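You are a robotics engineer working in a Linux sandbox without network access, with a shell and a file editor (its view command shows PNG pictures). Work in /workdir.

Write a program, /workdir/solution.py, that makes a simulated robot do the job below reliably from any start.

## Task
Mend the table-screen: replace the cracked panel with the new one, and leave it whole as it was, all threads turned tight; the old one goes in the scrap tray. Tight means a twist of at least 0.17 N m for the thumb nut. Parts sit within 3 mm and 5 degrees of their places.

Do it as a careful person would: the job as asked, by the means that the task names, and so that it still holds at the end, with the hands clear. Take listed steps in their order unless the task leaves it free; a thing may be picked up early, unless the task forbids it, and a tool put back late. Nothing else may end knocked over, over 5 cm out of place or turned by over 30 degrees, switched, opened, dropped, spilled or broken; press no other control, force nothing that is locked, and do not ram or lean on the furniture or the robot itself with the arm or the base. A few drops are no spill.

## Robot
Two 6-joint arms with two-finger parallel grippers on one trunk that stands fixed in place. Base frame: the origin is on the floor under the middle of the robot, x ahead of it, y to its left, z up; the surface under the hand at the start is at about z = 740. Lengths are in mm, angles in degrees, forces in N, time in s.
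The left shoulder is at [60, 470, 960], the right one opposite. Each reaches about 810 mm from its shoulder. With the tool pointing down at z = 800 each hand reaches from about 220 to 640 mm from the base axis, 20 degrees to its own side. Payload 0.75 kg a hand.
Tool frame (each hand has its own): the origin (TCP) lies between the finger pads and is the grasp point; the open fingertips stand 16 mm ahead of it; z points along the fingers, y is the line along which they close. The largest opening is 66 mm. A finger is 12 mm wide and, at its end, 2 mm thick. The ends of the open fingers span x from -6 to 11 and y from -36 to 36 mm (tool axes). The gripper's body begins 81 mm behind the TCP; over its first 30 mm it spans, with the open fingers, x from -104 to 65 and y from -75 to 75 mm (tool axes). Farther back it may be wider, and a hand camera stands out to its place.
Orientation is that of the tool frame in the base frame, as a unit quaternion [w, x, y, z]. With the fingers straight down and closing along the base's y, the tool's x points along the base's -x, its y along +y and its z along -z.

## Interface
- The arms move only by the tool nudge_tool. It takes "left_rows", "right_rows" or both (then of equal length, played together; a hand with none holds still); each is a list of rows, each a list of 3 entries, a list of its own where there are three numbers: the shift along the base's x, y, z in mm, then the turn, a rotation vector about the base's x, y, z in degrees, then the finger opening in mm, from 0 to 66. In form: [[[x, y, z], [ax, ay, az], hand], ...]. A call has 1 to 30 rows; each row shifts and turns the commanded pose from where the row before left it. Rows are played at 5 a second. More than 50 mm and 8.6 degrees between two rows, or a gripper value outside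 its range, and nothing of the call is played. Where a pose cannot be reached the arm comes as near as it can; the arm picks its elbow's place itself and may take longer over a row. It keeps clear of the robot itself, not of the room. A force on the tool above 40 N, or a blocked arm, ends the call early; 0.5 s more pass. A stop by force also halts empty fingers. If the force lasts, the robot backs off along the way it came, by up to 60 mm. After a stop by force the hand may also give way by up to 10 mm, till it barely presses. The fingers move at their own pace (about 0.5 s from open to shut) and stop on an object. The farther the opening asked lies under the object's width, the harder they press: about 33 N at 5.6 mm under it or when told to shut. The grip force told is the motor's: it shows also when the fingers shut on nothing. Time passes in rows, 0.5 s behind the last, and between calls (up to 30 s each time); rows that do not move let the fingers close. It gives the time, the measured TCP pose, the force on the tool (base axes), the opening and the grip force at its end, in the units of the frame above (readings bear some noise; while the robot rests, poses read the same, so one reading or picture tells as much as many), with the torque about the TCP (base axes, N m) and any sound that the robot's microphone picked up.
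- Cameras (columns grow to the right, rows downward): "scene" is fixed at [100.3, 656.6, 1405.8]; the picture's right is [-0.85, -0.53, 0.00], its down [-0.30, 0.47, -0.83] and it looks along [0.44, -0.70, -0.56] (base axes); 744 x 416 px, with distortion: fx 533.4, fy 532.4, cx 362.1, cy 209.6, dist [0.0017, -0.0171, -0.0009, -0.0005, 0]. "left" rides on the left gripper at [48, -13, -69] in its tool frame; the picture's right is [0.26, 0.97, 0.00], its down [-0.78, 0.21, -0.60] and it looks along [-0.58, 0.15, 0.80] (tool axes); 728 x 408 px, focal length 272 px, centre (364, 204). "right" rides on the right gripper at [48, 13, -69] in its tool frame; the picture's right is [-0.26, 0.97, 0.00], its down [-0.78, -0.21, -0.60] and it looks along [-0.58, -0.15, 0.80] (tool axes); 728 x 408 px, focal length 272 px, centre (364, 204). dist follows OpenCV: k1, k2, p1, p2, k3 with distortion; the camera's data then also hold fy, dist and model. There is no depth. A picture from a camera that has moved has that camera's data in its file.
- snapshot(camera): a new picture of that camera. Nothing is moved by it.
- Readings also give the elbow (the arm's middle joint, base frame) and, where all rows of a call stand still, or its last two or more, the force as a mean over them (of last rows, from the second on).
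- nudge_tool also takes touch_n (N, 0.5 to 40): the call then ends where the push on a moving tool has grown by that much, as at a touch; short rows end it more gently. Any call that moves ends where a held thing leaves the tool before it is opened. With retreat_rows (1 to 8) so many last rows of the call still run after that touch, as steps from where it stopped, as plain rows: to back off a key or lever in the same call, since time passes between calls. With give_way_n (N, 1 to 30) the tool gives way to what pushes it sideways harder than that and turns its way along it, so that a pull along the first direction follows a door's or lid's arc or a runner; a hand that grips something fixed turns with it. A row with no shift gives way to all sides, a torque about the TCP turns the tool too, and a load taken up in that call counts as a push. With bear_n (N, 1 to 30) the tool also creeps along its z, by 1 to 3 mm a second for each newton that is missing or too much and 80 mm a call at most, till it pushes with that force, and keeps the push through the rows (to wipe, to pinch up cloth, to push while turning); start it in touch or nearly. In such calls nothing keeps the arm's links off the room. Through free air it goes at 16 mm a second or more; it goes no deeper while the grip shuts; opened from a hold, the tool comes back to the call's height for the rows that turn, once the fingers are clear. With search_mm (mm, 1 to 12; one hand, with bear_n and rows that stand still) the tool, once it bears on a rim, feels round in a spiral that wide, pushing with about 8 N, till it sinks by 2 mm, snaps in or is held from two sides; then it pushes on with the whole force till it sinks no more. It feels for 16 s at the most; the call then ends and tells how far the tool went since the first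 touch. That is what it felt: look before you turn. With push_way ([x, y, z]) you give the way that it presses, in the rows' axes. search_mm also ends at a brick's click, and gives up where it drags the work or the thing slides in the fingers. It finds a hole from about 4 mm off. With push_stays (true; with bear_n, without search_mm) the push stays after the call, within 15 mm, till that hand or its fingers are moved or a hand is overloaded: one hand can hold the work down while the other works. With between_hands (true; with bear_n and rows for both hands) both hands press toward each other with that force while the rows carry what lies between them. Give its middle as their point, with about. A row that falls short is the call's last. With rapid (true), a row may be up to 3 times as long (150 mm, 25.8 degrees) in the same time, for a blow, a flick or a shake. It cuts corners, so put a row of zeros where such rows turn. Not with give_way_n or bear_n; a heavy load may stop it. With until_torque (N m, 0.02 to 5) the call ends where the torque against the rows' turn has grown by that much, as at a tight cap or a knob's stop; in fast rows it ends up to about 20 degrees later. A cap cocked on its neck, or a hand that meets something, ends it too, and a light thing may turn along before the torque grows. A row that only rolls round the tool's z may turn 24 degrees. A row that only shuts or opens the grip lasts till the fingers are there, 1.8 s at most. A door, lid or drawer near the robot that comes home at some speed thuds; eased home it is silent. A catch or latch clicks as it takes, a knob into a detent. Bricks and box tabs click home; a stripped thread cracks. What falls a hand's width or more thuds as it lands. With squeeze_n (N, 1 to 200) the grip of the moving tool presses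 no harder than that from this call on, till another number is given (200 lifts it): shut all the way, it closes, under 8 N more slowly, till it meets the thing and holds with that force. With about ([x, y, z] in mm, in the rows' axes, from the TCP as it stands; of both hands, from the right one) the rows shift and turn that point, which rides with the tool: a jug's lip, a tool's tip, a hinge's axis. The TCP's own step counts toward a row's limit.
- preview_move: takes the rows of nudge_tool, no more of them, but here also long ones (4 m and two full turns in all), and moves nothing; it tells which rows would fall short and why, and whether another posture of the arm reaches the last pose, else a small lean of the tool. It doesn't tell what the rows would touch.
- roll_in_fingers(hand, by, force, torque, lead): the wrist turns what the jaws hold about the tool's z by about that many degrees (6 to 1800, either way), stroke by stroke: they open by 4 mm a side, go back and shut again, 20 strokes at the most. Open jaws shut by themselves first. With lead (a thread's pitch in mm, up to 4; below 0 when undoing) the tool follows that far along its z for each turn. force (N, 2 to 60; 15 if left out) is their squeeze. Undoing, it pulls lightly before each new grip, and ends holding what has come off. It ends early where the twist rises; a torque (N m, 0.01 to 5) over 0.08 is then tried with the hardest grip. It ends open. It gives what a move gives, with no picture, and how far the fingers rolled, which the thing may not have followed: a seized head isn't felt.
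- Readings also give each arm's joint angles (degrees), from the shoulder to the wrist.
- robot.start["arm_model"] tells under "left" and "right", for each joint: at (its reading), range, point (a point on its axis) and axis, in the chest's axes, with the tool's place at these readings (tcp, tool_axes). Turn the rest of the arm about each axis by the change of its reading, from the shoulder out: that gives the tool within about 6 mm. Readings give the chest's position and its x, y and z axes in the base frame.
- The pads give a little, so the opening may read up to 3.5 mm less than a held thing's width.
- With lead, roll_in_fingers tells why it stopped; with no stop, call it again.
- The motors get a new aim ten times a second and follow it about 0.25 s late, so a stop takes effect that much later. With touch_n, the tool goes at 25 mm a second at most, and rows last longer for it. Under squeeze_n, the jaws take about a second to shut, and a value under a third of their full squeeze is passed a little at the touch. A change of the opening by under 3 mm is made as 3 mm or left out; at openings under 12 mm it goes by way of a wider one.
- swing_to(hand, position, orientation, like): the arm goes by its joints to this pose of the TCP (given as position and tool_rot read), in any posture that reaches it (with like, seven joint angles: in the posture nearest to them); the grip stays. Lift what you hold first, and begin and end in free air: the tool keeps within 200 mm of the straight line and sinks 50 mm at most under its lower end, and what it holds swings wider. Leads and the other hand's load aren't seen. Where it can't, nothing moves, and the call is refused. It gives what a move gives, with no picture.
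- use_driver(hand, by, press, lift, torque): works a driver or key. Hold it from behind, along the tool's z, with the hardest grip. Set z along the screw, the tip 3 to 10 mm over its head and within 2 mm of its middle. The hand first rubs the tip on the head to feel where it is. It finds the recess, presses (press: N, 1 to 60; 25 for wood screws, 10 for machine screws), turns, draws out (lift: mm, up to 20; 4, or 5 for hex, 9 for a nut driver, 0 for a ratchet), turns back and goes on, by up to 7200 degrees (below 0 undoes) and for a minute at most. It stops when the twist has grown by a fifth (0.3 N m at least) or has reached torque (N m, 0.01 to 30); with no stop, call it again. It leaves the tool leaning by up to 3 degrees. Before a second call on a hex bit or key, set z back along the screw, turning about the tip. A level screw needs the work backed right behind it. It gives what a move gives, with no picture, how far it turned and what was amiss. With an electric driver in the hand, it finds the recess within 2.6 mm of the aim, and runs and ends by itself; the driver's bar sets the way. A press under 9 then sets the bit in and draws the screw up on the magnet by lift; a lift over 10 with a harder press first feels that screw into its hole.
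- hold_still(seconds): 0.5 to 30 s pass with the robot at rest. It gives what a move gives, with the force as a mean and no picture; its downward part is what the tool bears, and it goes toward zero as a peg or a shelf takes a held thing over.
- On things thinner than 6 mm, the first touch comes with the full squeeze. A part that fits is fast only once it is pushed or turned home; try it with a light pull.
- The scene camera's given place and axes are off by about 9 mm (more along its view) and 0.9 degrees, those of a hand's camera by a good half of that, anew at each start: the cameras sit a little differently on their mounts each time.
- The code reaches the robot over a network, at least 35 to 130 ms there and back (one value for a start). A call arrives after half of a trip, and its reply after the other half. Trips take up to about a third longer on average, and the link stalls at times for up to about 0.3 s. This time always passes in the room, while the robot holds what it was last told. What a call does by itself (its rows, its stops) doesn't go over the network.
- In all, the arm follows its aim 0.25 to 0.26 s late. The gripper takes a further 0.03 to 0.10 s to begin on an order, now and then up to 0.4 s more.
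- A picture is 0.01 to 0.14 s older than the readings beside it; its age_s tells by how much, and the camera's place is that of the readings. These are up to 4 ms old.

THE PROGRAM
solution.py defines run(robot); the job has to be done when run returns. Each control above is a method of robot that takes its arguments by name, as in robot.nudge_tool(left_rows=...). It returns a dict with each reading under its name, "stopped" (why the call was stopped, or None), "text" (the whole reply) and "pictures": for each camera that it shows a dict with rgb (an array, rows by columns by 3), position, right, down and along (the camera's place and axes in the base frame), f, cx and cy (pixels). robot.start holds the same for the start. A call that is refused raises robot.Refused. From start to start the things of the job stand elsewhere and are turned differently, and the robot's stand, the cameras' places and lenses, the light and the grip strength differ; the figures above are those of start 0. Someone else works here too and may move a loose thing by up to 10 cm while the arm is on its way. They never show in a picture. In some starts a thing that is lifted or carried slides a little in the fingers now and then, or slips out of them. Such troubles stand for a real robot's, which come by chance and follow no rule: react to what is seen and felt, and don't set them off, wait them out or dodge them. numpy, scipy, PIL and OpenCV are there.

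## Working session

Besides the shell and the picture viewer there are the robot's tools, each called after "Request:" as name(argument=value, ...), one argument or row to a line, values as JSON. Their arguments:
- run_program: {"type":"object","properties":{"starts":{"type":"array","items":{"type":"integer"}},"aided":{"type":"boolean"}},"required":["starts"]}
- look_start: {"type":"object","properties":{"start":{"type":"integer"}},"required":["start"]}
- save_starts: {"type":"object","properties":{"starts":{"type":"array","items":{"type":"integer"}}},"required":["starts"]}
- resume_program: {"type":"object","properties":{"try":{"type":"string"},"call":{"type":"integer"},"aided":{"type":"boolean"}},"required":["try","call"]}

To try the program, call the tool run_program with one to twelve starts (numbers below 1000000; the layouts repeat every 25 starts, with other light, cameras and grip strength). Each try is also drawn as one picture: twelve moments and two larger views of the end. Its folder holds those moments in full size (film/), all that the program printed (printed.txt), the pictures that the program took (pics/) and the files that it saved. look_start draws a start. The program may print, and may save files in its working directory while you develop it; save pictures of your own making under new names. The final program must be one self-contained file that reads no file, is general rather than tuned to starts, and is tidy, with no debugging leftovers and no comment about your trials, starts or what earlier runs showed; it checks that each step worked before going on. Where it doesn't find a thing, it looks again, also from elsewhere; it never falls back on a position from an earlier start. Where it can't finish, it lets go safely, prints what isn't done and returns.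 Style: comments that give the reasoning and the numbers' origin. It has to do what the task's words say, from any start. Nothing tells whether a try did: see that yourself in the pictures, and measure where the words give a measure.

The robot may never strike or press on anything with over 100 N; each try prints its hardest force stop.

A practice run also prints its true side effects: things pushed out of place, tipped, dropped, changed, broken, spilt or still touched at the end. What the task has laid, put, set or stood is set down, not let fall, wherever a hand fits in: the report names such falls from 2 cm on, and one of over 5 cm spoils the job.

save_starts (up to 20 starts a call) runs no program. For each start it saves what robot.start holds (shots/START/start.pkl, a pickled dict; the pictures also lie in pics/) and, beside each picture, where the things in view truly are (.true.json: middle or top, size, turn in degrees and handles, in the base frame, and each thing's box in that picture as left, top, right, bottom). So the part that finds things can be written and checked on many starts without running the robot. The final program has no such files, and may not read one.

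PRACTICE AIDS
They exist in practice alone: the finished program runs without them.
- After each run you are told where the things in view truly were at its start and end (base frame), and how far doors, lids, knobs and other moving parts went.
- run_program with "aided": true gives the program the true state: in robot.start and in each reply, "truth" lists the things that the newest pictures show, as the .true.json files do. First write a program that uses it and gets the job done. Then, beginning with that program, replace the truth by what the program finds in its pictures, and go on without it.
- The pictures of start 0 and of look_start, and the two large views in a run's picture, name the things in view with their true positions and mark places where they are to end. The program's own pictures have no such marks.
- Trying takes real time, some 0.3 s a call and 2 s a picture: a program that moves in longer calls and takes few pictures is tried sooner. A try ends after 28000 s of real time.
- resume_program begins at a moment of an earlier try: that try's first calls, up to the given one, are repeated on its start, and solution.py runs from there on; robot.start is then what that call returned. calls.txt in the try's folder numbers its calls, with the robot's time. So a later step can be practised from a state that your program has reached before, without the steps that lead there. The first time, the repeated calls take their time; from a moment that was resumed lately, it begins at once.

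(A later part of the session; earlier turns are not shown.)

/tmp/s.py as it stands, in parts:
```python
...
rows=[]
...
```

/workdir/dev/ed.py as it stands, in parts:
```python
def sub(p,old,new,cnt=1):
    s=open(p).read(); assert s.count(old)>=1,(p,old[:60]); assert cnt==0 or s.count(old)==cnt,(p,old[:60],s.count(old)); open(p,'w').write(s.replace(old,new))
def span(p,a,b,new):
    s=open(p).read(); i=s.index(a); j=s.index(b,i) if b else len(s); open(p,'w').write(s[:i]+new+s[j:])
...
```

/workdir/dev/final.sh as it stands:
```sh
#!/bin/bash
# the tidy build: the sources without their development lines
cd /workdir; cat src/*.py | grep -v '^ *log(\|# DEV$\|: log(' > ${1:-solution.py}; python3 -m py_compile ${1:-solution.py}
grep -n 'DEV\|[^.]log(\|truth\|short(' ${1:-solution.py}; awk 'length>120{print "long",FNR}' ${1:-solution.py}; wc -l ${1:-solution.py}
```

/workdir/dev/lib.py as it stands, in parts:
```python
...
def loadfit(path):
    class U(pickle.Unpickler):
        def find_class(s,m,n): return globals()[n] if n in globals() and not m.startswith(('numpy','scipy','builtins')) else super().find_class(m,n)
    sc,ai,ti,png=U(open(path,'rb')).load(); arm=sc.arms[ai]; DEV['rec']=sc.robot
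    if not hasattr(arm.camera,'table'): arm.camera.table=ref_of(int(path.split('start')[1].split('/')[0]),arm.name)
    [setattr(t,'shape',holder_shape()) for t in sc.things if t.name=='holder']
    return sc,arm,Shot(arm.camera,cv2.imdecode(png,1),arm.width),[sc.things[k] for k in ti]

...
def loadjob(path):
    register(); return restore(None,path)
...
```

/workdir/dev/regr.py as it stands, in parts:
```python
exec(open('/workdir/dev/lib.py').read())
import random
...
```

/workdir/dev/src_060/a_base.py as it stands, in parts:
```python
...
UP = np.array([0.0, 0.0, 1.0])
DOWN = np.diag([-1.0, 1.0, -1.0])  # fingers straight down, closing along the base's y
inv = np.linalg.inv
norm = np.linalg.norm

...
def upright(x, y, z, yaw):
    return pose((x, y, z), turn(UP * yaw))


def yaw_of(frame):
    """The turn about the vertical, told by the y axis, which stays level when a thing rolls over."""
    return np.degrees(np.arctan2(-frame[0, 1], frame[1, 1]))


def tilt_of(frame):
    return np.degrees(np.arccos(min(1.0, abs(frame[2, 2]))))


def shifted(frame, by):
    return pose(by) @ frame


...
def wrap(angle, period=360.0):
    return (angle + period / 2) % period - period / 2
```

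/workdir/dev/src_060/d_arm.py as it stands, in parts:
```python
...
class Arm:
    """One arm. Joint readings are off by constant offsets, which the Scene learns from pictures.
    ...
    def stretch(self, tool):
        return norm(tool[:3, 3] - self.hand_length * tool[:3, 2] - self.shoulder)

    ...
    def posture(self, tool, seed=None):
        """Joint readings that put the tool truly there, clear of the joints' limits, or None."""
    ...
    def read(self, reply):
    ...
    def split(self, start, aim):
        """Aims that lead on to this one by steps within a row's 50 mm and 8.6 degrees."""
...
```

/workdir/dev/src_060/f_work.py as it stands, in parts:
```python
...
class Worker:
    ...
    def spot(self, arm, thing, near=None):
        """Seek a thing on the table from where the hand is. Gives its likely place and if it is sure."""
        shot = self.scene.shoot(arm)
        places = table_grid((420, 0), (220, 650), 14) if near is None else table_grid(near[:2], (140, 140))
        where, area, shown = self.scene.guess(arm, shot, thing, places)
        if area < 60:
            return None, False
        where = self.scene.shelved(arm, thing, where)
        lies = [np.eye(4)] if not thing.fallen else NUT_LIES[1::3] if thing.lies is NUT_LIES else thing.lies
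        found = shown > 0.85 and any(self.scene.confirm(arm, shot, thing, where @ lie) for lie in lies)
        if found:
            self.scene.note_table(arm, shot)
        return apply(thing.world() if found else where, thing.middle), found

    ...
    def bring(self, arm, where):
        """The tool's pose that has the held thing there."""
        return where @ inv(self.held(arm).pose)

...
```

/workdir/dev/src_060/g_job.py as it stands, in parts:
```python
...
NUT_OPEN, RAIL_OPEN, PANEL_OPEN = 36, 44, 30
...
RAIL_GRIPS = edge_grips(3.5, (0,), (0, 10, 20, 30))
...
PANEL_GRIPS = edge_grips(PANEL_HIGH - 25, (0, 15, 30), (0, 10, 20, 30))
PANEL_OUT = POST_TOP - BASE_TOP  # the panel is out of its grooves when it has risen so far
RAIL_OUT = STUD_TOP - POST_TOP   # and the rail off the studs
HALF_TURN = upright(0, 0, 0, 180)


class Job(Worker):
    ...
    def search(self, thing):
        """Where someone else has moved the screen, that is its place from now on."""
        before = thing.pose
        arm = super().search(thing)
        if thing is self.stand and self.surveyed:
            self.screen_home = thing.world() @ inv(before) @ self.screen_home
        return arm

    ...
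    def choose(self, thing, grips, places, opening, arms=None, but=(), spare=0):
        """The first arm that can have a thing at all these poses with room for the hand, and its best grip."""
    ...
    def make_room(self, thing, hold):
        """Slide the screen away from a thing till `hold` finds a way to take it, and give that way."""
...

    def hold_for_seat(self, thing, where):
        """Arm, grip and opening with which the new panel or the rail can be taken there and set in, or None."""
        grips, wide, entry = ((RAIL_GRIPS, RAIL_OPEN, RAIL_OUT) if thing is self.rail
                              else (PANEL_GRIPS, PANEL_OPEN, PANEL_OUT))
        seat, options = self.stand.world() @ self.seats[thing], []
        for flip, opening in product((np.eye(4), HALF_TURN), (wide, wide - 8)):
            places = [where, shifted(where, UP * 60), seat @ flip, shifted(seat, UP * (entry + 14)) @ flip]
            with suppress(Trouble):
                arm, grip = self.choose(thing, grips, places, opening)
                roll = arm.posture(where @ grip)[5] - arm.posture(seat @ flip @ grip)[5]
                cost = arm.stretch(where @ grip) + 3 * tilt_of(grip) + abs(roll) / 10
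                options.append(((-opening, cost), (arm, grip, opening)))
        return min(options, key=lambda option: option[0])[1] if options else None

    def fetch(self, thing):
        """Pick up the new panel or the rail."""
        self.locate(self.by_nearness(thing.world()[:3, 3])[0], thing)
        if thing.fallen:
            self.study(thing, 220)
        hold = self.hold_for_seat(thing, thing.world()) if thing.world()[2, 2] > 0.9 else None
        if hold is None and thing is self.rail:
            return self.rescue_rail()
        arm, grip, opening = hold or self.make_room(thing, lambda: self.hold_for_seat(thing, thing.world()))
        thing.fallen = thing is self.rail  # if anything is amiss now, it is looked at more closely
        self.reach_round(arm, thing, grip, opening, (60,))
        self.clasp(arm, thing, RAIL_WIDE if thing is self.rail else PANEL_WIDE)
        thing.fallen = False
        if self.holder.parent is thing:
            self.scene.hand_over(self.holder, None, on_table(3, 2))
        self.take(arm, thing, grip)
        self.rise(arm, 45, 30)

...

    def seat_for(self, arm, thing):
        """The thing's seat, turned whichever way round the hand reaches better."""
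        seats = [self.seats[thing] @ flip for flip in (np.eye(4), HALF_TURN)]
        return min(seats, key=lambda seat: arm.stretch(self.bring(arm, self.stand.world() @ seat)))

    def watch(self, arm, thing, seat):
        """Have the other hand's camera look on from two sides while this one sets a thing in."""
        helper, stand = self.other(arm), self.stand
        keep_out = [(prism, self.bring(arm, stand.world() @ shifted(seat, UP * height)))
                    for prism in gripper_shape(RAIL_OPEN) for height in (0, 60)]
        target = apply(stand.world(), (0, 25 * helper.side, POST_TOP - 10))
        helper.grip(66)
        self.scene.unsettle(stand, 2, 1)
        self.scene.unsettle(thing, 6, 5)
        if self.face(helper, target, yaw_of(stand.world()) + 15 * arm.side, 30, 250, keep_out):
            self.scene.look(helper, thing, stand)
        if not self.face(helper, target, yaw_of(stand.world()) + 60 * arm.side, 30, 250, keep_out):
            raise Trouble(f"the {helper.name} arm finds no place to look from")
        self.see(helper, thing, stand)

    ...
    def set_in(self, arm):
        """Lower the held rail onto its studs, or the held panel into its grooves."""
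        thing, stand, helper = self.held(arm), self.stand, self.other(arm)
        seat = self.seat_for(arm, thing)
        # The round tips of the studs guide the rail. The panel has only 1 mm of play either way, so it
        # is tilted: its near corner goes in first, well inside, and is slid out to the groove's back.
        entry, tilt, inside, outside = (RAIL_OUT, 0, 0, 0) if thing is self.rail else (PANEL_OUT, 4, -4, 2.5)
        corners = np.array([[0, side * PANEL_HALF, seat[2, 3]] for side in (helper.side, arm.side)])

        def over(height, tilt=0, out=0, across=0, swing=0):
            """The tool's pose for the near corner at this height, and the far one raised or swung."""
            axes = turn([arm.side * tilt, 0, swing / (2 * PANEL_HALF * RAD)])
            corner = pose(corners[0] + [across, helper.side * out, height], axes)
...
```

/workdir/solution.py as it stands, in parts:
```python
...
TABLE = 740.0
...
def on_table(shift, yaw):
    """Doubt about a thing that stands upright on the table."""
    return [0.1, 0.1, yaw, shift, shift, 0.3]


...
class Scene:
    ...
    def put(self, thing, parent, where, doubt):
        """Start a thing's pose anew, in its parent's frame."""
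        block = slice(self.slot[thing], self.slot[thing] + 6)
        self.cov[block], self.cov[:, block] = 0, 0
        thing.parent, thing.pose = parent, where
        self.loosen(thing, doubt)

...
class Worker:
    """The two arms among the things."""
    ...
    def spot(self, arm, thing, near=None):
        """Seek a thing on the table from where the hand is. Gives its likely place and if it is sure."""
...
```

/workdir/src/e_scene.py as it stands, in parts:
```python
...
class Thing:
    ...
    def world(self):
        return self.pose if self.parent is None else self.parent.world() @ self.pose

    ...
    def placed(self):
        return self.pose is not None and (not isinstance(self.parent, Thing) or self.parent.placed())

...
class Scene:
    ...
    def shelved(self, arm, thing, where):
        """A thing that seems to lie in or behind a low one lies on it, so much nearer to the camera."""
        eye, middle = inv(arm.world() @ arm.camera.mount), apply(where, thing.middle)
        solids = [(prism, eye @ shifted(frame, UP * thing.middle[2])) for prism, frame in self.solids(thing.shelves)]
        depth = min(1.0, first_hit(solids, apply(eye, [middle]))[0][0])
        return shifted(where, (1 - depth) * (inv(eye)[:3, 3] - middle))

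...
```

View /tmp/g.png

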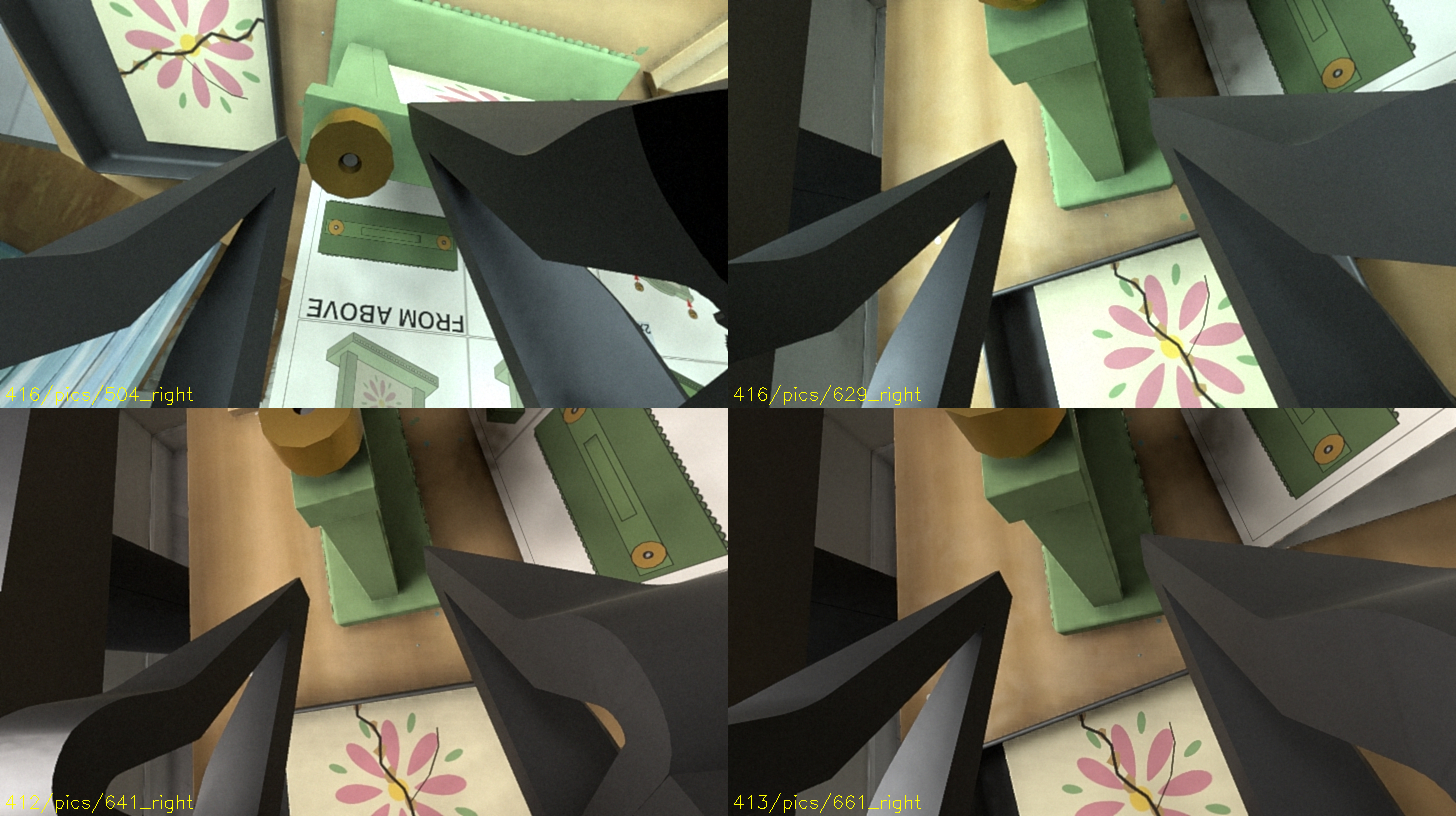

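```bash
cd /workdir && grep -n "HALF_TURN\|seat_for\|hold_for_seat" src/*.py && sed -n 60,89p src/a_base.py && python3 - <<'E'
exec(open('/workdir/dev/ed.py').read())
sub(J,"HALF_TURN = upright(0, 0, 0, 180)\n","")
sub('/workdir/src/a_base.py',"inv = np.linalg.inv\n","HALF_TURN = np.diag([-1.0, -1.0, 1.0, 1.0])  # end for end, about the vertical\ninv = np.linalg.inv\n")
sub(W,"""        where = self.scene.shelved(arm, thing, where)
""","""        where = self.scene.shelved(arm, thing, where)
        # Its two ends look alike, so it is taken to have turned the shorter way.
        if thing.placed() and abs(wrap(yaw_of(where) - yaw_of(thing.world()))) > 90:
            where = where @ HALF_TURN
""")
span(J,"    def hold_for_seat(self, thing, where):","    def fetch(self, thing):",'''    def hold_for_seat(self, thing, where):
        """Arm, grip, opening and seat for taking the new panel or the rail there and setting it in, or None.

        Both fit either way round. The rail goes back the way that it was, unless no arm can do that.
        """
        grips, wide, entry = ((RAIL_GRIPS, RAIL_OPEN, RAIL_OUT) if thing is self.rail
                              else (PANEL_GRIPS, PANEL_OPEN, PANEL_OUT))
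        options = []
        for flip, opening in product((np.eye(4), HALF_TURN), (wide, wide - 8)):
            seat = self.stand.world() @ self.seats[thing] @ flip
            places = [where, shifted(where, UP * 60), seat, shifted(seat, UP * (entry + 14))]
            with suppress(Trouble):
                arm, grip = self.choose(thing, grips, places, opening)
                roll = arm.posture(where @ grip)[5] - arm.posture(seat @ grip)[5]
                cost = arm.stretch(where @ grip) + 3 * tilt_of(grip) + abs(roll) / 10
                rank = -opening, thing is self.rail and flip is HALF_TURN, cost
                options.append((rank, (arm, grip, opening, self.seats[thing] @ flip)))
        return min(options, key=lambda option: option[0])[1] if options else None

''')
sub(J,"""        arm, grip, opening = hold or self.make_room(thing, lambda: self.hold_for_seat(thing, thing.world()))
""","""        arm, grip, opening, seat = hold or self.make_room(thing, lambda: self.hold_for_seat(thing, thing.world()))
""")
sub(J,"""        thing.fallen = False
        if self.holder.parent is thing:""","""        thing.fallen, self.seats[thing] = False, seat
        if self.holder.parent is thing:""")
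span(J,"    def seat_for(self, arm, thing):","    def watch(self, arm, thing, seat):","")
sub(J,"        seat = self.seat_for(arm, thing)\n","        seat = self.seats[thing]\n")
E
grep -l "STEP fetch rail" runs/0[3-5]*/log.txt | while read f; do awk -v f=$f '/STEP fetch (rail|new)/{gsub(/\[/,"",$1); if(!s[$5]++) print f,$1,$5}' $f; done > /tmp/cks.txt; wc -l /tmp/cks.txt
cat > /tmp/t8.py <<'E'
exec(open('/workdir/dev/lib.py').read())
import time
log=lambda *a:None
def fol(self,path,**k): self.q=np.array(path[-1]); self.aim=self.q.copy()
Arm.follow=fol
Arm.grip=lambda self,o,f=None:setattr(self,'width',o)
part=int(sys.argv[1]); seen=set(); rows=[]
for l in open('/tmp/cks.txt').read().split('\n')[::-1]:
    if not l: continue
    f,n,what=l.split(); d=os.path.dirname(f); key=(int(d.split('start')[1])%25,what)
    if key in seen or not os.path.exists(f'{d}/ck_{n}.pkl'): continue
    seen.add(key); rows.append((d,n,what))
for d,n,what in rows[part::2]:
  try:
    job=loadjob(f'{d}/ck_{n}.pkl'); st=job.stand; thing=job.rail if what=='rail' else job.new
    h=job.hold_for_seat(thing,thing.world())
    if h is None: print(d,what,'NONE'); continue
    arm,grip,op,seat=h; where=thing.world()
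    s=[arm.stretch(st.world()@shifted(seat,UP*((RAIL_OUT if what=='rail' else PANEL_OUT)+14))@f@grip) for f in (np.eye(4),HALF_TURN)]
    q0,q1=arm.posture(where@grip),arm.posture(st.world()@seat@grip)
    print(d[5:],what,'yaw %.0f'%yaw_of(where),arm.name,op,'lean %.0f'%tilt_of(grip),'flip' if seat[0,0]<0 else 'same','stretch %.0f other way %.0f'%tuple(s),'q7 %.0f -> %.0f'%(q0[5],q1[5]),flush=True)
  except Exception as e: print(d,what,'ERR',repr(e)[:80])
E
(OMP_NUM_THREADS=1 python3 /tmp/t8.py 0 > /tmp/o0 2>&1 &); OMP_NUM_THREADS=1 python3 /tmp/t8.py 1 > /tmp/o1 2>&1; sleep 8; cat /tmp/o0 /tmp/o1 | sort -k2,2 -s
```

```text
src/g_job.py:68:HALF_TURN = upright(0, 0, 0, 180)
src/g_job.py:336:            return where[2, 2] < 0.9 or all(self.hold_for_seat(thing, shifted(where, (x, 0, 0))) for x in (-5, 5))
src/g_job.py:532:        for manner in product(range(18, 50, 6), range(35, 71, 5), (np.eye(4), HALF_TURN), (90, -90)):
src/g_job.py:573:    def hold_for_seat(self, thing, where):
src/g_job.py:578:        for flip, opening in product((np.eye(4), HALF_TURN), (wide, wide - 8)):
src/g_job.py:592:        hold = self.hold_for_seat(thing, thing.world()) if thing.world()[2, 2] > 0.9 else None
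src/g_job.py:595:        arm, grip, opening = hold or self.make_room(thing, lambda: self.hold_for_seat(thing, thing.world()))
src/g_job.py:627:    def seat_for(self, arm, thing):
src/g_job.py:629:        seats = [self.seats[thing] @ flip for flip in (np.eye(4), HALF_TURN)]
src/g_job.py:654:        seat = self.seat_for(arm, thing)
def shifted(frame, by):
    return pose(by) @ frame


def apply(frame, points):
    return np.asarray(points, float) @ frame[:3, :3].T + frame[:3, 3]


def between(start, end):
    """The twist from one pose to another, in base axes, about the poses' own origin."""
    return np.r_[turn_of(end[:3, :3] @ start[:3, :3].T), end[:3, 3] - start[:3, 3]]


def twisted(frame, twist):
    """The pose after a twist that is given in its own axes."""
    return frame @ pose(twist[3:], turn(twist[:3]))


def carry(frame):
    """The matrix that restates a twist in the frame's own axes as one of its parent frame."""
    out = np.zeros((6, 6))
    out[:3, :3] = out[3:, 3:] = frame[:3, :3]
    out[3:, :3] = np.cross(frame[:3, 3], frame[:3, :3].T).T * RAD
    return out


def wrap(angle, period=360.0):
    return (angle + period / 2) % period - period / 2


97 /tmp/cks.txt
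057_start407 new yaw 86 left 30 lean 0 flip stretch 547 other way 542 q7 -154 -> -37
057_start406 new yaw 81 left 30 lean 30 same stretch 562 other way 770 q7 -108 -> 115
045_start120 new yaw 107 left 30 lean 30 same stretch 543 other way 754 q7 -81 -> 118
045_start112 new yaw 83 left 30 lean 30 same stretch 568 other way 755 q7 -87 -> 123
045_start111 new yaw 96 left 30 lean 0 flip stretch 508 other way 503 q7 -147 -> -34
045_start109 new yaw 80 left 30 lean 20 same stretch 552 other way 688 q7 -128 -> 127
045_start104 new yaw 88 left 30 lean 0 flip stretch 544 other way 539 q7 -153 -> -41
runs/045_start101 new NONE
044_start24 new yaw 74 left 30 lean 30 same stretch 551 other way 754 q7 -111 -> 114
044_start23 new yaw 75 left 30 lean 30 same stretch 574 other way 763 q7 -99 -> 120
044_start21 new yaw 57 left 30 lean 0 same stretch 538 other way 543 q7 169 -> 143
044_start19 new yaw 72 left 30 lean 0 flip stretch 547 other way 542 q7 -170 -> -41
044_start16 new yaw 60 left 30 lean 30 same stretch 553 other way 766 q7 -126 -> 120
037_start8 new yaw 93 left 30 lean 0 flip stretch 542 other way 537 q7 -141 -> -37
033_start5 new yaw 83 left 30 lean 20 same stretch 566 other way 693 q7 -127 -> 122
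057_start402 new yaw 124 left 30 lean 10 same stretch 562 other way 620 q7 -100 -> 136
045_start122 new yaw 73 left 30 lean 20 same stretch 555 other way 686 q7 -145 -> 125
045_start115 new yaw 97 left 30 lean 30 same stretch 556 other way 760 q7 -78 -> 118
045_start110 new yaw 77 left 30 lean 30 same stretch 550 other way 756 q7 -107 -> 117
045_start103 new yaw 103 left 30 lean 30 same stretch 572 other way 765 q7 -72 -> 126
037_start17 new yaw 115 left 30 lean 10 same stretch 560 other way 638 q7 -110 -> 134
037_start14 new yaw 77 left 30 lean 10 same stretch 563 other way 642 q7 -147 -> 138
037_start13 new yaw 75 left 30 lean 30 same stretch 576 other way 766 q7 -98 -> 122
034_start18 new yaw 119 left 30 lean 10 same stretch 556 other way 613 q7 -111 -> 132
runs/059_start402 rail NONE
054_start172 rail yaw 94 left 44 lean 10 same stretch 567 other way 631 q7 -165 -> 140
runs/054_start167 rail NONE
054_start162 rail yaw -179 right 44 lean 10 same stretch 556 other way 617 q7 -23 -> 138
054_start159 rail yaw 94 left 44 lean 10 same stretch 564 other way 624 q7 -160 -> 134
runs/054_start153 rail NONE
054_start150 rail yaw 86 left 44 lean 30 same stretch 515 other way 678 q7 -20 -> 117
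037_start14 rail yaw 0 left 44 lean 10 same stretch 553 other way 613 q7 151 -> 141
037_start13 rail yaw -0 right 44 lean 20 same stretch 542 other way 653 q7 119 -> 125
runs/034_start18 rail NONE
057_start407 rail yaw -90 left 44 lean 0 same stretch 515 other way 520 q7 14 -> 138
057_start406 rail yaw 0 right 44 lean 10 same stretch 563 other way 624 q7 144 -> 135
054_start170 rail yaw -1 right 44 lean 20 same stretch 573 other way 685 q7 125 -> 129
runs/054_start165 rail NONE
054_start160 rail yaw -1 right 44 lean 20 same stretch 569 other way 682 q7 134 -> 130
054_start155 rail yaw 109 left 44 lean 20 same stretch 549 other way 664 q7 -96 -> 128
054_start151 rail yaw 136 left 44 lean 20 flip stretch 522 other way 634 q7 34 -> 125
045_start111 rail yaw 176 left 44 lean 0 same stretch 478 other way 483 q7 -89 -> 146
045_start104 rail yaw 0 left 44 lean 10 same stretch 491 other way 550 q7 121 -> 132
044_start24 rail yaw 0 left 44 lean 20 same stretch 579 other way 693 q7 127 -> 131
044_start23 rail yaw 0 right 44 lean 20 same stretch 544 other way 655 q7 130 -> 128
044_start21 rail yaw 0 left 44 lean 0 same stretch 515 other way 520 q7 130 -> 144
044_start19 rail yaw -90 left 44 lean 0 same stretch 520 other way 525 q7 1 -> 139
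044_start16 rail yaw -180 right 44 lean 20 same stretch 565 other way 673 q7 -22 -> 129
037_start8 rail yaw -90 left 44 lean 0 same stretch 515 other way 520 q7 16 -> 143
```

```bash
cd /workdir && cp dev/src_060/g_job.py src/g_job.py && python3 - <<'E'
exec(open('/workdir/dev/ed.py').read())
sub(J,"HALF_TURN = upright(0, 0, 0, 180)\n","")
sub(J,'''can be taken there and set in, or None."""
        grips, wide''','''can be taken there and set in, or None.

        Both fit either way round, but the rail goes back the way that it was, if an arm can do that.
        """
        grips, wide''')
sub(J,"""                options.append(((-opening, cost), (arm, grip, opening)))
""","""                turned = thing is self.rail and self.seat_for(arm, thing, grip)[0, 0] < 0
                options.append(((-opening, turned, cost), (arm, grip, opening)))
""")
sub(J,"def seat_for(self, arm, thing):","def seat_for(self, arm, thing, grip):")
sub(J,"arm.stretch(self.bring(arm, self.stand.world() @ seat)))\n\n    def watch","arm.stretch(self.stand.world() @ seat @ grip))\n\n    def watch")
sub(J,"seat = self.seat_for(arm, thing)\n","seat = self.seat_for(arm, thing, inv(thing.pose))\n")
E
diff dev/src_060/g_job.py src/g_job.py
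grep -l "STEP fetch rail" runs/0[3-5]*/log.txt | while read f; do awk -v f=$f '/STEP fetch rail/{gsub(/\[/,"",$1); if(!s[$5]++) print f,$1,$5}' $f; done > /tmp/cks.txt; wc -l /tmp/cks.txt
cat > /tmp/t8.py <<'E'
exec(open('/workdir/dev/lib.py').read())
import time,textwrap
log=lambda *a:None
src=open('/workdir/dev/src_060/g_job.py').read(); i=src.index('    def hold_for_seat'); j=src.index('    def fetch(self')
exec(textwrap.dedent(src[i:j]).replace('def hold_for_seat','def old_hold'))
part=int(sys.argv[1]); rows=[]
for l in open('/tmp/cks.txt').read().split('\n')[::-1]:
    if not l: continue
    f,n,what=l.split(); d=os.path.dirname(f)
    if os.path.exists(f'{d}/ck_{n}.pkl'): rows.append((d,n,what))
def tell(job,h):
    if h is None: return 'NONE'
    arm,grip,op=h; st=job.stand; seat=job.seat_for(arm,job.rail,grip); where=job.rail.world()
    q0,q1=arm.posture(where@grip),arm.posture(st.world()@seat@grip)
    return '%s %d lean %.0f %s pick %.0f seat %.0f q7 %.0f>%.0f'%(arm.name[0],op,tilt_of(grip),'FLIP' if seat[0,0]<0 else 'same',arm.stretch(where@grip),arm.stretch(st.world()@shifted(seat,UP*39)@grip),q0[5],q1[5])
for d,n,what in rows[part::2]:
  try:
    job=loadjob(f'{d}/ck_{n}.pkl'); thing=job.rail
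    if thing.fallen: continue
    a,b=tell(job,old_hold(job,thing,thing.world())),tell(job,job.hold_for_seat(thing,thing.world()))
    print(d[5:],'(%.0f %.0f) yaw %.0f'%(*thing.world()[:2,3],yaw_of(thing.world())),a,'' if a==b else '  ==> '+b,flush=True)
  except Exception as e: print(d,what,'ERR',repr(e)[:80])
E
(OMP_NUM_THREADS=1 python3 /tmp/t8.py 0 > /tmp/o0 2>&1 &); OMP_NUM_THREADS=1 python3 /tmp/t8.py 1 > /tmp/o1 2>&1; sleep 6; cat /tmp/o0 /tmp/o1
```

```text
68d67
< HALF_TURN = upright(0, 0, 0, 180)
574c573,576
<         """Arm, grip and opening with which the new panel or the rail can be taken there and set in, or None."""
---
>         """Arm, grip and opening with which the new panel or the rail can be taken there and set in, or None.
> 
>         Both fit either way round, but the rail goes back the way that it was, if an arm can do that.
>         """
584c586,587
<                 options.append(((-opening, cost), (arm, grip, opening)))
---
>                 turned = thing is self.rail and self.seat_for(arm, thing, grip)[0, 0] < 0
>                 options.append(((-opening, turned, cost), (arm, grip, opening)))
627c630
<     def seat_for(self, arm, thing):
---
>     def seat_for(self, arm, thing, grip):
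630c633
<         return min(seats, key=lambda seat: arm.stretch(self.bring(arm, self.stand.world() @ seat)))
---
>         return min(seats, key=lambda seat: arm.stretch(self.stand.world() @ seat @ grip))
654c657
<         seat = self.seat_for(arm, thing)
---
>         seat = self.seat_for(arm, thing, inv(thing.pose))
58 /tmp/cks.txt
057_start407 (370 380) yaw -90 l 44 lean 0 same pick 326 seat 515 q7 14>138 
057_start402 (261 -64) yaw 0 r 44 lean 20 same pick 386 seat 586 q7 119>134 
045_start120 (270 22) yaw 0 l 44 lean 30 same pick 399 seat 542 q7 96>126 
045_start112 (270 -31) yaw -180 r 44 lean 10 FLIP pick 450 seat 557 q7 147>139   ==> r 44 lean 10 same pick 524 seat 557 q7 -21>139
045_start110 (281 32) yaw 0 l 44 lean 30 same pick 396 seat 551 q7 94>125 
045_start107 (371 410) yaw -90 l 44 lean 0 same pick 320 seat 520 q7 10>138 
045_start103 (280 -41) yaw -180 r 44 lean 20 FLIP pick 416 seat 551 q7 128>126   ==> r 44 lean 20 same pick 552 seat 551 q7 -20>126
044_start6 (273 2) yaw -0 l 44 lean 30 same pick 418 seat 561 q7 100>122 
044_start3 (281 -26) yaw 0 r 44 lean 20 same pick 429 seat 542 q7 130>130 
044_start23 (280 -27) yaw 0 r 44 lean 20 same pick 428 seat 544 q7 130>128 
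044_start2 (380 460) yaw -90 l 44 lean 0 same pick 324 seat 521 q7 1>138 
044_start16 (293 -161) yaw -180 r 44 lean 20 FLIP pick 329 seat 565 q7 97>129   ==> r 44 lean 20 same pick 451 seat 565 q7 -22>129
042_start20 (290 88) yaw 180 l 44 lean 20 FLIP pick 383 seat 567 q7 117>136   ==> l 44 lean 20 same pick 514 seat 567 q7 -21>136
037_start6 (283 2) yaw -0 l 44 lean 30 same pick 423 seat 563 q7 101>122 
037_start14 (271 37) yaw 0 l 44 lean 10 same pick 445 seat 553 q7 151>141 
037_start11 (272 460) yaw 180 l 44 lean 0 same pick 212 seat 445 q7 -84>150 
036_start7 (370 400) yaw 90 l 44 lean 0 same pick 315 seat 524 q7 -168>136 
036_start10 (281 31) yaw -0 l 44 lean 30 same pick 397 seat 549 q7 93>124 
034_start18 (251 71) yaw -180 NONE 
033_start5 (283 78) yaw 179 l 44 lean 10 FLIP pick 416 seat 583 q7 138>132   ==> l 44 lean 20 same pick 519 seat 556 q7 -24>125
057_start406 (272 -36) yaw 0 r 44 lean 10 same pick 447 seat 563 q7 144>135 
053_start137 (244 -113) yaw -2 NONE 
053_start130 (245 22) yaw -0 NONE 
045_start122 (271 -5) yaw 0 r 44 lean 20 same pick 442 seat 581 q7 133>132 
045_start115 (290 33) yaw 1 r 44 lean 20 same pick 484 seat 563 q7 138>129 
045_start111 (285 462) yaw 176 l 44 lean 0 same pick 225 seat 478 q7 -89>146 
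045_start109 (271 37) yaw 0 l 44 lean 20 same pick 414 seat 544 q7 128>132 
045_start104 (491 99) yaw 0 l 44 lean 10 same pick 543 seat 491 q7 121>132 
045_start101 (350 441) yaw 0 l 44 lean 0 same pick 291 seat 525 q7 93>135 
044_start4 (492 113) yaw -180 l 44 lean 0 same pick 563 seat 507 q7 -52>143 
044_start24 (340 19) yaw 0 l 44 lean 20 same pick 468 seat 579 q7 127>131 
044_start21 (481 129) yaw 0 l 44 lean 0 same pick 540 seat 515 q7 130>144 
044_start19 (381 459) yaw -90 l 44 lean 0 same pick 325 seat 520 q7 1>139 
042_start21 (311 460) yaw 0 l 44 lean 0 same pick 251 seat 518 q7 93>139 
037_start8 (352 410) yaw -90 l 44 lean 0 same pick 301 seat 515 q7 16>143 
037_start17 (403 409) yaw 90 l 44 lean 10 same pick 308 seat 547 q7 -162>137 
037_start13 (281 -68) yaw -0 r 44 lean 20 same pick 393 seat 542 q7 119>125 
036_start9 (272 34) yaw 0 l 44 lean 20 same pick 417 seat 545 q7 127>130 
036_start4 (412 421) yaw -90 l 44 lean 0 same pick 358 seat 515 q7 6>136 
035_start12 (272 -27) yaw -0 r 44 lean 10 same pick 454 seat 560 q7 148>137 
034_start15 (280 35) yaw 0 l 44 lean 20 same pick 421 seat 580 q7 131>136 
033_start3 (283 -33) yaw -0 r 44 lean 20 same pick 424 seat 542 q7 130>129 
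```

```bash
cd /workdir && dev/final.sh && cp solution.py dev/final_061.py && rm -rf dev/src_061 && cp -r src dev/src_061; diff dev/final_060.py solution.py; python3 -m pyflakes solution.py 2>&1 | head; cat > /tmp/t9.py <<'E'
exec(open('/workdir/dev/lib.py').read())
log=lambda *a:None
# the changed look-up on a saved picture: the rail keeps its way round
sc,arm,shot,things=loadfit('runs/059_start402/L0296_03l.pkl')
sc.span=(-np.inf,np.inf); rail=things[0]
w=Worker.__new__(Worker); w.scene,w.arms=sc,sc.arms; sc.shoot=lambda a:shot; DEV['dump']=False; DEV['verbose']=False
os.chdir('/tmp')
for yaw in (0,170,-120,60):
    rail.fallen=False; sc.put(rail,None,upright(300,100,TABLE,yaw),on_table(3,3))
    print(yaw,w.spot(arm,rail,np.array([300,100,750])),'%.0f'%yaw_of(rail.world()))
E
ls runs/059_start402 | grep L029; python3 /tmp/t9.py
```

```text
2529 solution.py
22a23
> HALF_TURN = np.diag([-1.0, -1.0, 1.0, 1.0])  # end for end, about the vertical
1420a1422,1424
>         # Its two ends look alike, so it is taken to have turned the shorter way.
>         if thing.placed() and abs(wrap(yaw_of(where) - yaw_of(thing.world()))) > 90:
>             where = where @ HALF_TURN
1620d1623
< HALF_TURN = upright(0, 0, 0, 180)
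2118c2121,2124
<         """Arm, grip and opening with which the new panel or the rail can be taken there and set in, or None."""
---
>         """Arm, grip and opening with which the new panel or the rail can be taken there and set in, or None.
> 
>         Both fit either way round, but the rail goes back the way that it was, if an arm can do that.
>         """
2128c2134,2135
<                 options.append(((-opening, cost), (arm, grip, opening)))
---
>                 turned = thing is self.rail and self.seat_for(arm, thing, grip)[0, 0] < 0
>                 options.append(((-opening, turned, cost), (arm, grip, opening)))
2170c2177
<     def seat_for(self, arm, thing):
---
>     def seat_for(self, arm, thing, grip):
2173c2180
<         return min(seats, key=lambda seat: arm.stretch(self.bring(arm, self.stand.world() @ seat)))
---
>         return min(seats, key=lambda seat: arm.stretch(self.stand.world() @ seat @ grip))
2197c2204
<         seat = self.seat_for(arm, thing)
---
>         seat = self.seat_for(arm, thing, inv(thing.pose))
python3.13: No module named pyflakes
L0292_01l.jpg
L0292_01l.pkl
L0294_02l.jpg
L0294_02l.pkl
L0296_03l.jpg
L0296_03l.pkl
L0298_04l.jpg
L0298_04l.pkl
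0 (array([331.1 ,  48.99, 754.42]), True) 1
170 (array([331.27,  49.06, 754.43]), True) -179
-120 (array([331.38,  49.12, 754.43]), True) -179
60 (array([331.46,  49.16, 754.43]), True) 1
```

```bash
cd /workdir && cat src/c_camera.py && sed -n 255,270p src/g_job.py && python3 - <<'E'
import ast,re
s=open('/workdir/solution.py').read(); t=ast.parse(s)
names=set()
for n in ast.walk(t):
    if isinstance(n,(ast.FunctionDef,ast.ClassDef)): names.add(n.name)
for n in t.body:
    if isinstance(n,ast.Assign):
        for x in ast.walk(n.targets[0]):
            if isinstance(x,ast.Name): names.add(x.id)
print('unused',[n for n in names if len(re.findall(r'\b%s\b'%n,s))<2])
attrs=set(re.findall(r'self\.(\w+)',s)); print('attr once',[a for a in attrs if len(re.findall(r'\.%s\b'%a,s))<2 and 'def '+a not in s])
print([l for l in s.split('\n') if re.search(r'#.*(start \d|trial|earlier run|tried|debug|TODO)|open\(|pickle',l)])
E
```

```text
# ---------------------------------------------------------------------------------------------
# Pictures
# ---------------------------------------------------------------------------------------------
# The three straight edges that a finger shows to its own hand's camera (outer, inner and tip),
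# in tool axes for the finger on the +y side of a shut gripper. They were triangulated from
# pictures at several openings. Behind them: which side of each edge is the finger.
FINGER_EDGES = np.array([[[8.56, 2.21, 15], [16.71, 19.36, -25]],
                         [[-1.15, -0.14, 15], [-23.32, 6.07, -45]],
                         [[7.5, -0.04, 15.34], [-1.0, -0.21, 14.96]]])
FINGER_SIDES = np.array([1, -1, -1])
FINGER_HULLS = [np.array([[8.6, 2.2, 15.3], [8.6, 0, 15.3], [-1.2, -0.2, 15.3], [-1.2, 2.2, 15.3],
                          [-27, 7, -55], [17.5, 21, -29], [17.5, 4.5, -29], [-27, 33, -55]]),
                np.array([[17.5, 21, -29], [17.5, 4.5, -29], [-27, 7, -55], [24, 6, -42],
                          [24, 27, -42], [24, 6, -58], [24, 45, -52], [-27, 45, -62],
                          [-27, 7, -75], [10, 7, -70]])]
TIP = 15.5  # the fingertips' way ahead of the TCP


def finger(points, side, opening):
    return (points + [0, opening / 2, 0]) * [1, side, 1]


def sample(image, pixels):
    return map_coordinates(image, [pixels[..., 1], pixels[..., 0]], order=1, mode="nearest")


def ramp(value, zero, one):
    return np.clip((value - zero) / (one - zero), 0, 1)


class Camera:
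    """A hand's camera: its lens, and its mount (its pose in the tool frame)."""

    def __init__(self, picture, tool):
        axes = Rotation.from_matrix(np.c_[picture["right"], picture["down"], picture["along"]])
        self.told = inv(tool) @ pose(picture["position"], axes.as_matrix())
        self.mount = self.told
        self.f = picture["f"]
        self.centre = np.array([picture["cx"], picture["cy"]]) - 0.5
        self.size = np.array(picture["rgb"].shape[1::-1])
        self.table = None  # the colour in which it shows the table

    def learn_table(self, shots):
        """Take the wooden table's colour from pictures (rgb, the tool's pose) of its middle."""
        x, y = np.mgrid[290:430:5.0, -150:300:5.0].reshape(2, -1)
        colours = []
        for rgb, tool in shots:
            pixels = self.pixel(apply(inv(tool @ self.mount), np.c_[x, y, np.full_like(x, TABLE)]))
            column, row = np.int32(pixels[((pixels > 0) & (pixels < self.size - 1)).all(1)]).T
            colours.append((cv2.GaussianBlur(rgb.astype(np.float32), (0, 0), 2) + 6)[row, column])
        # Wood is 1.1 to 1.3 times as red as green, and 1.6 to 2.1 times as red as blue.
        colours = np.concatenate(colours)
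        wood = colours[(colours[:, :1] > colours[:, 1:] * [1.03, 1.4]).all(1)]
        if len(wood) < 100:
            raise Trouble("the table isn't seen")
        # Its red is the first to be overexposed, so the hue is taken from where that isn't.
        true = wood[wood[:, 0] <= max(240, np.percentile(wood[:, 0], 10))]
        self.table = np.median(true / true[:, 2:], 0) * np.median(wood[:, 2])

    def pixel(self, points):
        return points[..., :2] / np.maximum(points[..., 2:], 1.0) * self.f + self.centre

    def ray(self, pixels):
        return np.c_[(pixels - self.centre) / self.f, np.ones(len(pixels))]

    def slope(self, points, normals):
        """How far a point's image moves along the normal for a twist in the camera's frame."""
        depth = points[:, 2:]
        pull = self.f / depth * np.c_[normals, -(normals * points[:, :2]).sum(1) / depth[:, 0]]
        return np.c_[np.cross(points, pull) * RAD, pull]

    def finger_mask(self, opening):
        mask = np.zeros(self.size[::-1], np.uint8)
        for side in (1, -1):
            for hull in FINGER_HULLS:
                points = apply(inv(self.mount), finger(hull, side, opening))
                points[:, 2] = np.maximum(points[:, 2], 6)
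                cv2.fillConvexPoly(mask, cv2.convexHull(np.int32(self.pixel(points))), 1)
        return cv2.dilate(mask, cv2.getStructuringElement(cv2.MORPH_ELLIPSE, (9, 9)))

    def _finger_points(self, mount, opening):
        """Points on the fingers' edges (camera frame), with the image normals that point out."""
        points, normals = [], []
        for side in (1, -1):
            for edge, inside, count in zip(FINGER_EDGES, FINGER_SIDES, (30, 30, 8)):
                a, b = apply(inv(mount), finger(edge, side, opening))
                along = self.pixel(b) - self.pixel(a)
                points.append(a + (b - a) * np.linspace(0.06, 0.9, count)[:, None])
                normals.append(np.tile(along[::-1] * [1, -1] * inside * side / norm(along), (count, 1)))
        return np.concatenate(points), np.concatenate(normals)

    def calibrate(self, shots):
        """Find the true mount from pictures (rgb, opening) of the hand's own open fingers."""
        greys = [(cv2.GaussianBlur(rgb.astype(np.float32).mean(2), (0, 0), 0.6), opening)
                 for rgb, opening in shots]
        # The mount is off by some 5 mm, most along the view: first try all shifts to 3 times that.
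        across = np.arange(-11, 11.1, 1.0)
        shifts = np.stack(np.meshgrid(across, across, np.arange(-18, 18.1, 2)), -1).reshape(-1, 3)
        score = 0
        for grey, opening in greys:
            points, normals = (part[::3] for part in self._finger_points(self.told, opening))
            dark = np.minimum(cv2.GaussianBlur(grey, (0, 0), 1), 110)
            at = self.pixel(points - shifts[:, None])
            score = score + (sample(dark, at + 3 * normals) - sample(dark, at - 3 * normals)).sum(1)
        off = np.r_[0, 0, 0, shifts[score.argmax()]]
        prior = np.diag(1 / np.array([0.35, 0.35, 0.35, 4, 4, 6]) ** 2)
        for reach in (6, 4, 3, 2, 2, 2):
            hessian, gradient, misses = prior.copy(), prior @ off, []
            for grey, opening in greys:
                points, normals = self._finger_points(twisted(self.told, off), opening)
                steps = np.arange(-reach - 2, reach + 2.1, 0.25)
                profile = sample(grey, self.pixel(points)[:, None] + steps[:, None] * normals[:, None])
                rise = np.gradient(profile, axis=1) * 4
                peak = rise[:, 8:-8].argmax(1) + 8
                rows, window = np.arange(len(points))[:, None], peak[:, None] + np.arange(-5, 6)
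                top = rise[rows, window]
                weight = np.maximum(top - 0.4 * top[:, 5:6], 0) + 1e-9
                miss = (weight * steps[window]).sum(1) / weight.sum(1)
                good = (top[:, 5] > 8) & (profile[rows[:, 0], peak - 8] < 95)
                slope = self.slope(points, normals)
                trust = good / (0.4 ** 2 + (2 * miss / reach) ** 2 * 0.64)
                hessian += slope.T @ (slope * trust[:, None])
                gradient += slope.T @ (trust * miss)
                misses.append(np.where(good, np.abs(miss), 9))
            off = off - np.linalg.solve(hessian, gradient)
        self.mount = twisted(self.told, off)
        return np.mean(np.concatenate(misses) < 0.6)


class Shot:
    """One picture, with how much each pixel looks like each paint (0 to 1)."""

    def __init__(self, camera, rgb, opening):
        self.camera = camera
        self.rgb = rgb.astype(np.float32)
        self.mask = camera.finger_mask(opening)
        soft = cv2.GaussianBlur(self.rgb, (0, 0), 0.8) + 6
        # Colours are taken against the table's, as a = log green/red and b = log green/blue. So
        # measured, (a, b) is (0.34, 0) for the green paint, (-0.04, 0.35) for brass, (0.17, -0.35)
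        # for paper and the black tray, (0.1, -0.08) for a panel in the shade, (0.15, -0.22) for
        # one in the light, and (-0.25, -0.3) for its petals.
        red, light, blue = np.moveaxis(np.log(soft / camera.table), 2, 0)
        a, b = light - red, light - blue
        # Overexposed red would make the table look pale. For wood and panels alike, a is -b / 2.
        a -= ramp(soft[..., 0], 245, 255) * np.maximum(a + b / 2, 0) * ramp(soft[..., 1], 250, 240)
        plain = ramp(a - 0.1 * np.maximum(light, 0), 0.025, 0.06) * ramp(b, 0.13, 0.05)
        petal = ramp(a + b, -0.14, -0.2) * ramp(a, -0.38, -0.32)
        cream = (np.maximum(plain, petal) * ramp(a, 0.28, 0.21) * ramp(b - a / 3, -0.35, -0.31)
                 * ramp(light, -1.3, -1.0))
        # The panel's top edge is often overexposed to white. So is paper, but that is wide.
        white = np.float32(ramp(soft.min(2), 185, 215))
        white -= 0.45 * cv2.morphologyEx(white, cv2.MORPH_OPEN, np.ones((21, 21), np.uint8))
        # Where the lamp is mirrored in a nut, its top is bright yellow or white: a bright patch
        # that borders on brass is brass too.
        brass = np.float32(ramp(a + b, 0.09, 0.19) * ramp(a, 0.24, 0.17))
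        bright = np.float32(ramp((soft / soft.max((0, 1)))[..., :2].min(2), 0.8, 0.88))
        glare = cv2.dilate(cv2.erode(brass, np.ones((3, 3), np.uint8)), np.ones((9, 9), np.uint8))
        for _ in range(45):
            glare = np.minimum(cv2.dilate(glare, np.ones((3, 3), np.uint8)), bright)
        # A panel's top, up to 30 px wide, has 1.5 times the blue of the table or the holder beside it.
        stripe = cv2.morphologyEx(np.float32(blue), cv2.MORPH_TOPHAT, np.ones((35, 35), np.uint8))
        self.paint = {
            STRIPE: ramp(stripe, 0.15, 0.4) * ramp(blue, -0.05, 0.2),
            PINK: ramp(a, 0.02, -0.08) * ramp(b, -0.06, -0.14),
            GREEN: ramp(a, 0.21, 0.29) * ramp(b, -0.24, -0.15),
            CREAM: np.maximum(cream, white),
            BRASS: np.maximum(brass, glare),
            BLACK: (ramp(np.hypot(a - 0.16, b + 0.33) - 0.15 * ramp(light, -0.75, -1.15), 0.22, 0.12)
                    * ramp(light, -0.1, -0.35)),
            WOOD: ramp(np.abs(a + 0.02), 0.14, 0.09) * ramp(np.abs(b), 0.24, 0.18)}

    def free(self, pixels, border=4):
        """Which pixels lie in the picture and aren't behind the hand's own fingers."""
        inside = ((pixels > border) & (pixels < self.camera.size - 1 - border)).all(-1)
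        at = np.int32(np.where(inside[..., None], pixels + 0.5, 0))
        return inside & (self.mask[at[..., 1], at[..., 0]] == 0)

    def petals(self, points):
        """The share of these points (camera frame) that show petals: 0.12 to 0.46 on a panel's flower."""
        pixels = self.camera.pixel(points)
        return (sample(self.paint[PINK], pixels) * sample(self.paint[CREAM], pixels) * self.free(pixels)).mean(-1)

    def find_edges(self, outline, reach):
        """For each outline point, the way (pixels, outward) to its paint's edge, and if found."""
        steps = np.arange(-reach - 2.5, reach + 2.6, 0.5)
        line = outline.pixels[:, None] + steps[:, None] * outline.normals[:, None]
        along = outline.normals[:, None, ::-1] * [-1, 1]
        colour = sum(np.stack([sample(self.rgb[..., c], line + k * along) for c in range(3)], -1)
                     for k in (-1, 0, 1)) / 3
        like = np.zeros(line.shape[:2])
        for paint in np.unique(outline.paint):
            these = outline.paint == paint
            like[these] = sample(self.paint[paint], line[these])
        # The paint says which edge is meant; the colour's half-way point says where it lies.
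        drop = (like[:, :-10] + like[:, 2:-8] - like[:, 8:-2] - like[:, 10:]) / 2 * outline.sign[:, None]
        # The leaflet's drawings, a nut's shadow or the lit holder may pass for the paint: there any edge may do.
        mimicked = np.isin(outline.paint, (CREAM, GREEN, BRASS, STRIPE))[:, None]
        drop = np.maximum(drop, 0.4 * mimicked * (np.minimum(like[:, :-10], like[:, 2:-8]) > 0.3))
        change = norm(colour[:, 2:] - colour[:, :-2], axis=2)[:, 4:-4]
        steps = steps[5:-5]
        best = (np.clip(drop, 0, 1) ** 2 * np.sqrt(change) * np.exp(-(steps / reach) ** 2 / 4)).argmax(1)
        rows = np.arange(len(best))
        window = colour[rows[:, None], best[:, None] + np.arange(11)]
        contrast = window[:, -2:].mean(1) - window[:, :2].mean(1)
        rise = np.diff((window * contrast[:, None]).sum(2), axis=1)
        weight = np.maximum(rise - 0.35 * rise.max(1, keepdims=True), 0) + 1e-9
        way = steps[best] + (weight * (np.arange(10) - 4.5) / 2).sum(1) / weight.sum(1)
        return way, (drop[rows, best] > 0.35) & (norm(contrast, axis=1) > 12)


def first_hit(solids, rays):
    """Depth and index of the first solid (prism, pose in the camera's frame) on each ray."""
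    depth, index = np.full(len(rays), np.inf), np.full(len(rays), -1)
    for k, (prism, frame) in enumerate(solids):
        normals = prism.normals @ frame[:3, :3].T
        facing = rays @ normals.T
        facing[np.abs(facing) < 1e-9] = 1e-9
        cut = (prism.levels + normals @ frame[:3, 3]) / facing
        enter = np.where(facing < 0, cut, 0).max(1)
        hit = (enter > 0) & (enter < np.where(facing > 0, cut, np.inf).min(1)) & (enter < depth)
        depth[hit], index[hit] = enter[hit], k
    return depth, index


class Outline:
    """The points of some solids' outlines at which a change of paint ought to be seen."""

    def __init__(self, shot, solids, wanted):
        camera, rows = shot.camera, [np.zeros((0, 7))]
        for k in wanted:
            prism, frame = solids[k]
            front = prism.levels + prism.normals @ frame[:3, :3].T @ frame[:3, 3] < 0
            rim = front[prism.faces[:, 0]] != front[prism.faces[:, 1]]
            points, steps = apply(frame, prism.points[rim]), prism.steps[rim] @ frame[:3, :3].T
            plane = np.cross(points, steps)
            plane *= -np.sign(plane @ apply(frame, prism.middle))[:, None]
            length = norm(camera.pixel(points + steps) - camera.pixel(points), axis=1)
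            rows.append(np.c_[points, plane[:, :2] / (norm(plane[:, :2], axis=1)[:, None] + 1e-9),
                              prism.trust * np.minimum(1, length / 5), np.full(len(points), k)])
        rows = np.concatenate(rows)
        rows = rows[(rows[:, 2] > 20) & (rows[:, 5] > 0.03) & shot.free(camera.pixel(rows[:, :3]))]
        pixels, normals, solid = camera.pixel(rows[:, :3]), rows[:, 3:5], rows[:, 6].astype(int)
        paints = np.array([prism.paint for prism, _ in solids] + [NOTHING])
        (_, inner), (_, edge), (beyond, outer), (_, farther) = (
            first_hit(solids, camera.ray(pixels + way * normals)) for way in (-3, -0.3, 0.5, 3))
        own, other = paints[solid], paints[outer]
        keep = ((edge == solid) & (paints[inner] == own) & (other != own) & (other != OTHER)
                & (paints[farther] == other) & (beyond > rows[:, 2] - 2.5))
        self.points, self.pixels, self.normals = rows[keep, :3], pixels[keep], normals[keep]
        self.weight, self.solid = rows[keep, 5], solid[keep]
        # Green is the surest paint, so an edge against green is sought as the start of green.
        self.paint = np.where(other == GREEN, GREEN, own)[keep]
        self.sign = np.where(other == GREEN, -1, 1)[keep]


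        beyond = np.zeros(3)
        for _ in range(4):
            # Only the place and the turn about the vertical are changed, so the base stays flat.
            here = stand.world()
            slide = upright(*where[:2, 3], 0, yaw_of(where)) @ inv(upright(*here[:2, 3], 0, yaw_of(here)))
            way = (where - here)[:3, 3] * [1, 1, 0]
            if norm(way) < 5 and abs(yaw_of(slide)) < 5:
                break
            # The screen's drag holds the soft arm back, so it is aimed beyond, by what was missed so far.
            beyond += way * min(0.7, (8 if beyond.any() else 4) / max(norm(way), 1))
            arm.line(shifted(slide @ arm.world(), beyond), 30, learn=False)
            # The screen may twist in the fingers. Where it shows too little from so near, their hold is trusted.
            self.scene.loosen(stand, on_table(1, 2))
            self.scene.look(arm, stand)
            log('slid', short(stand.world()), 'to', short(where))
        arm.relax()
unused ['run']
attr once ['squeeze']
['            # A place has to do even if the slide ends 6 mm short. To save time, only ever wider gaps are tried.']
```

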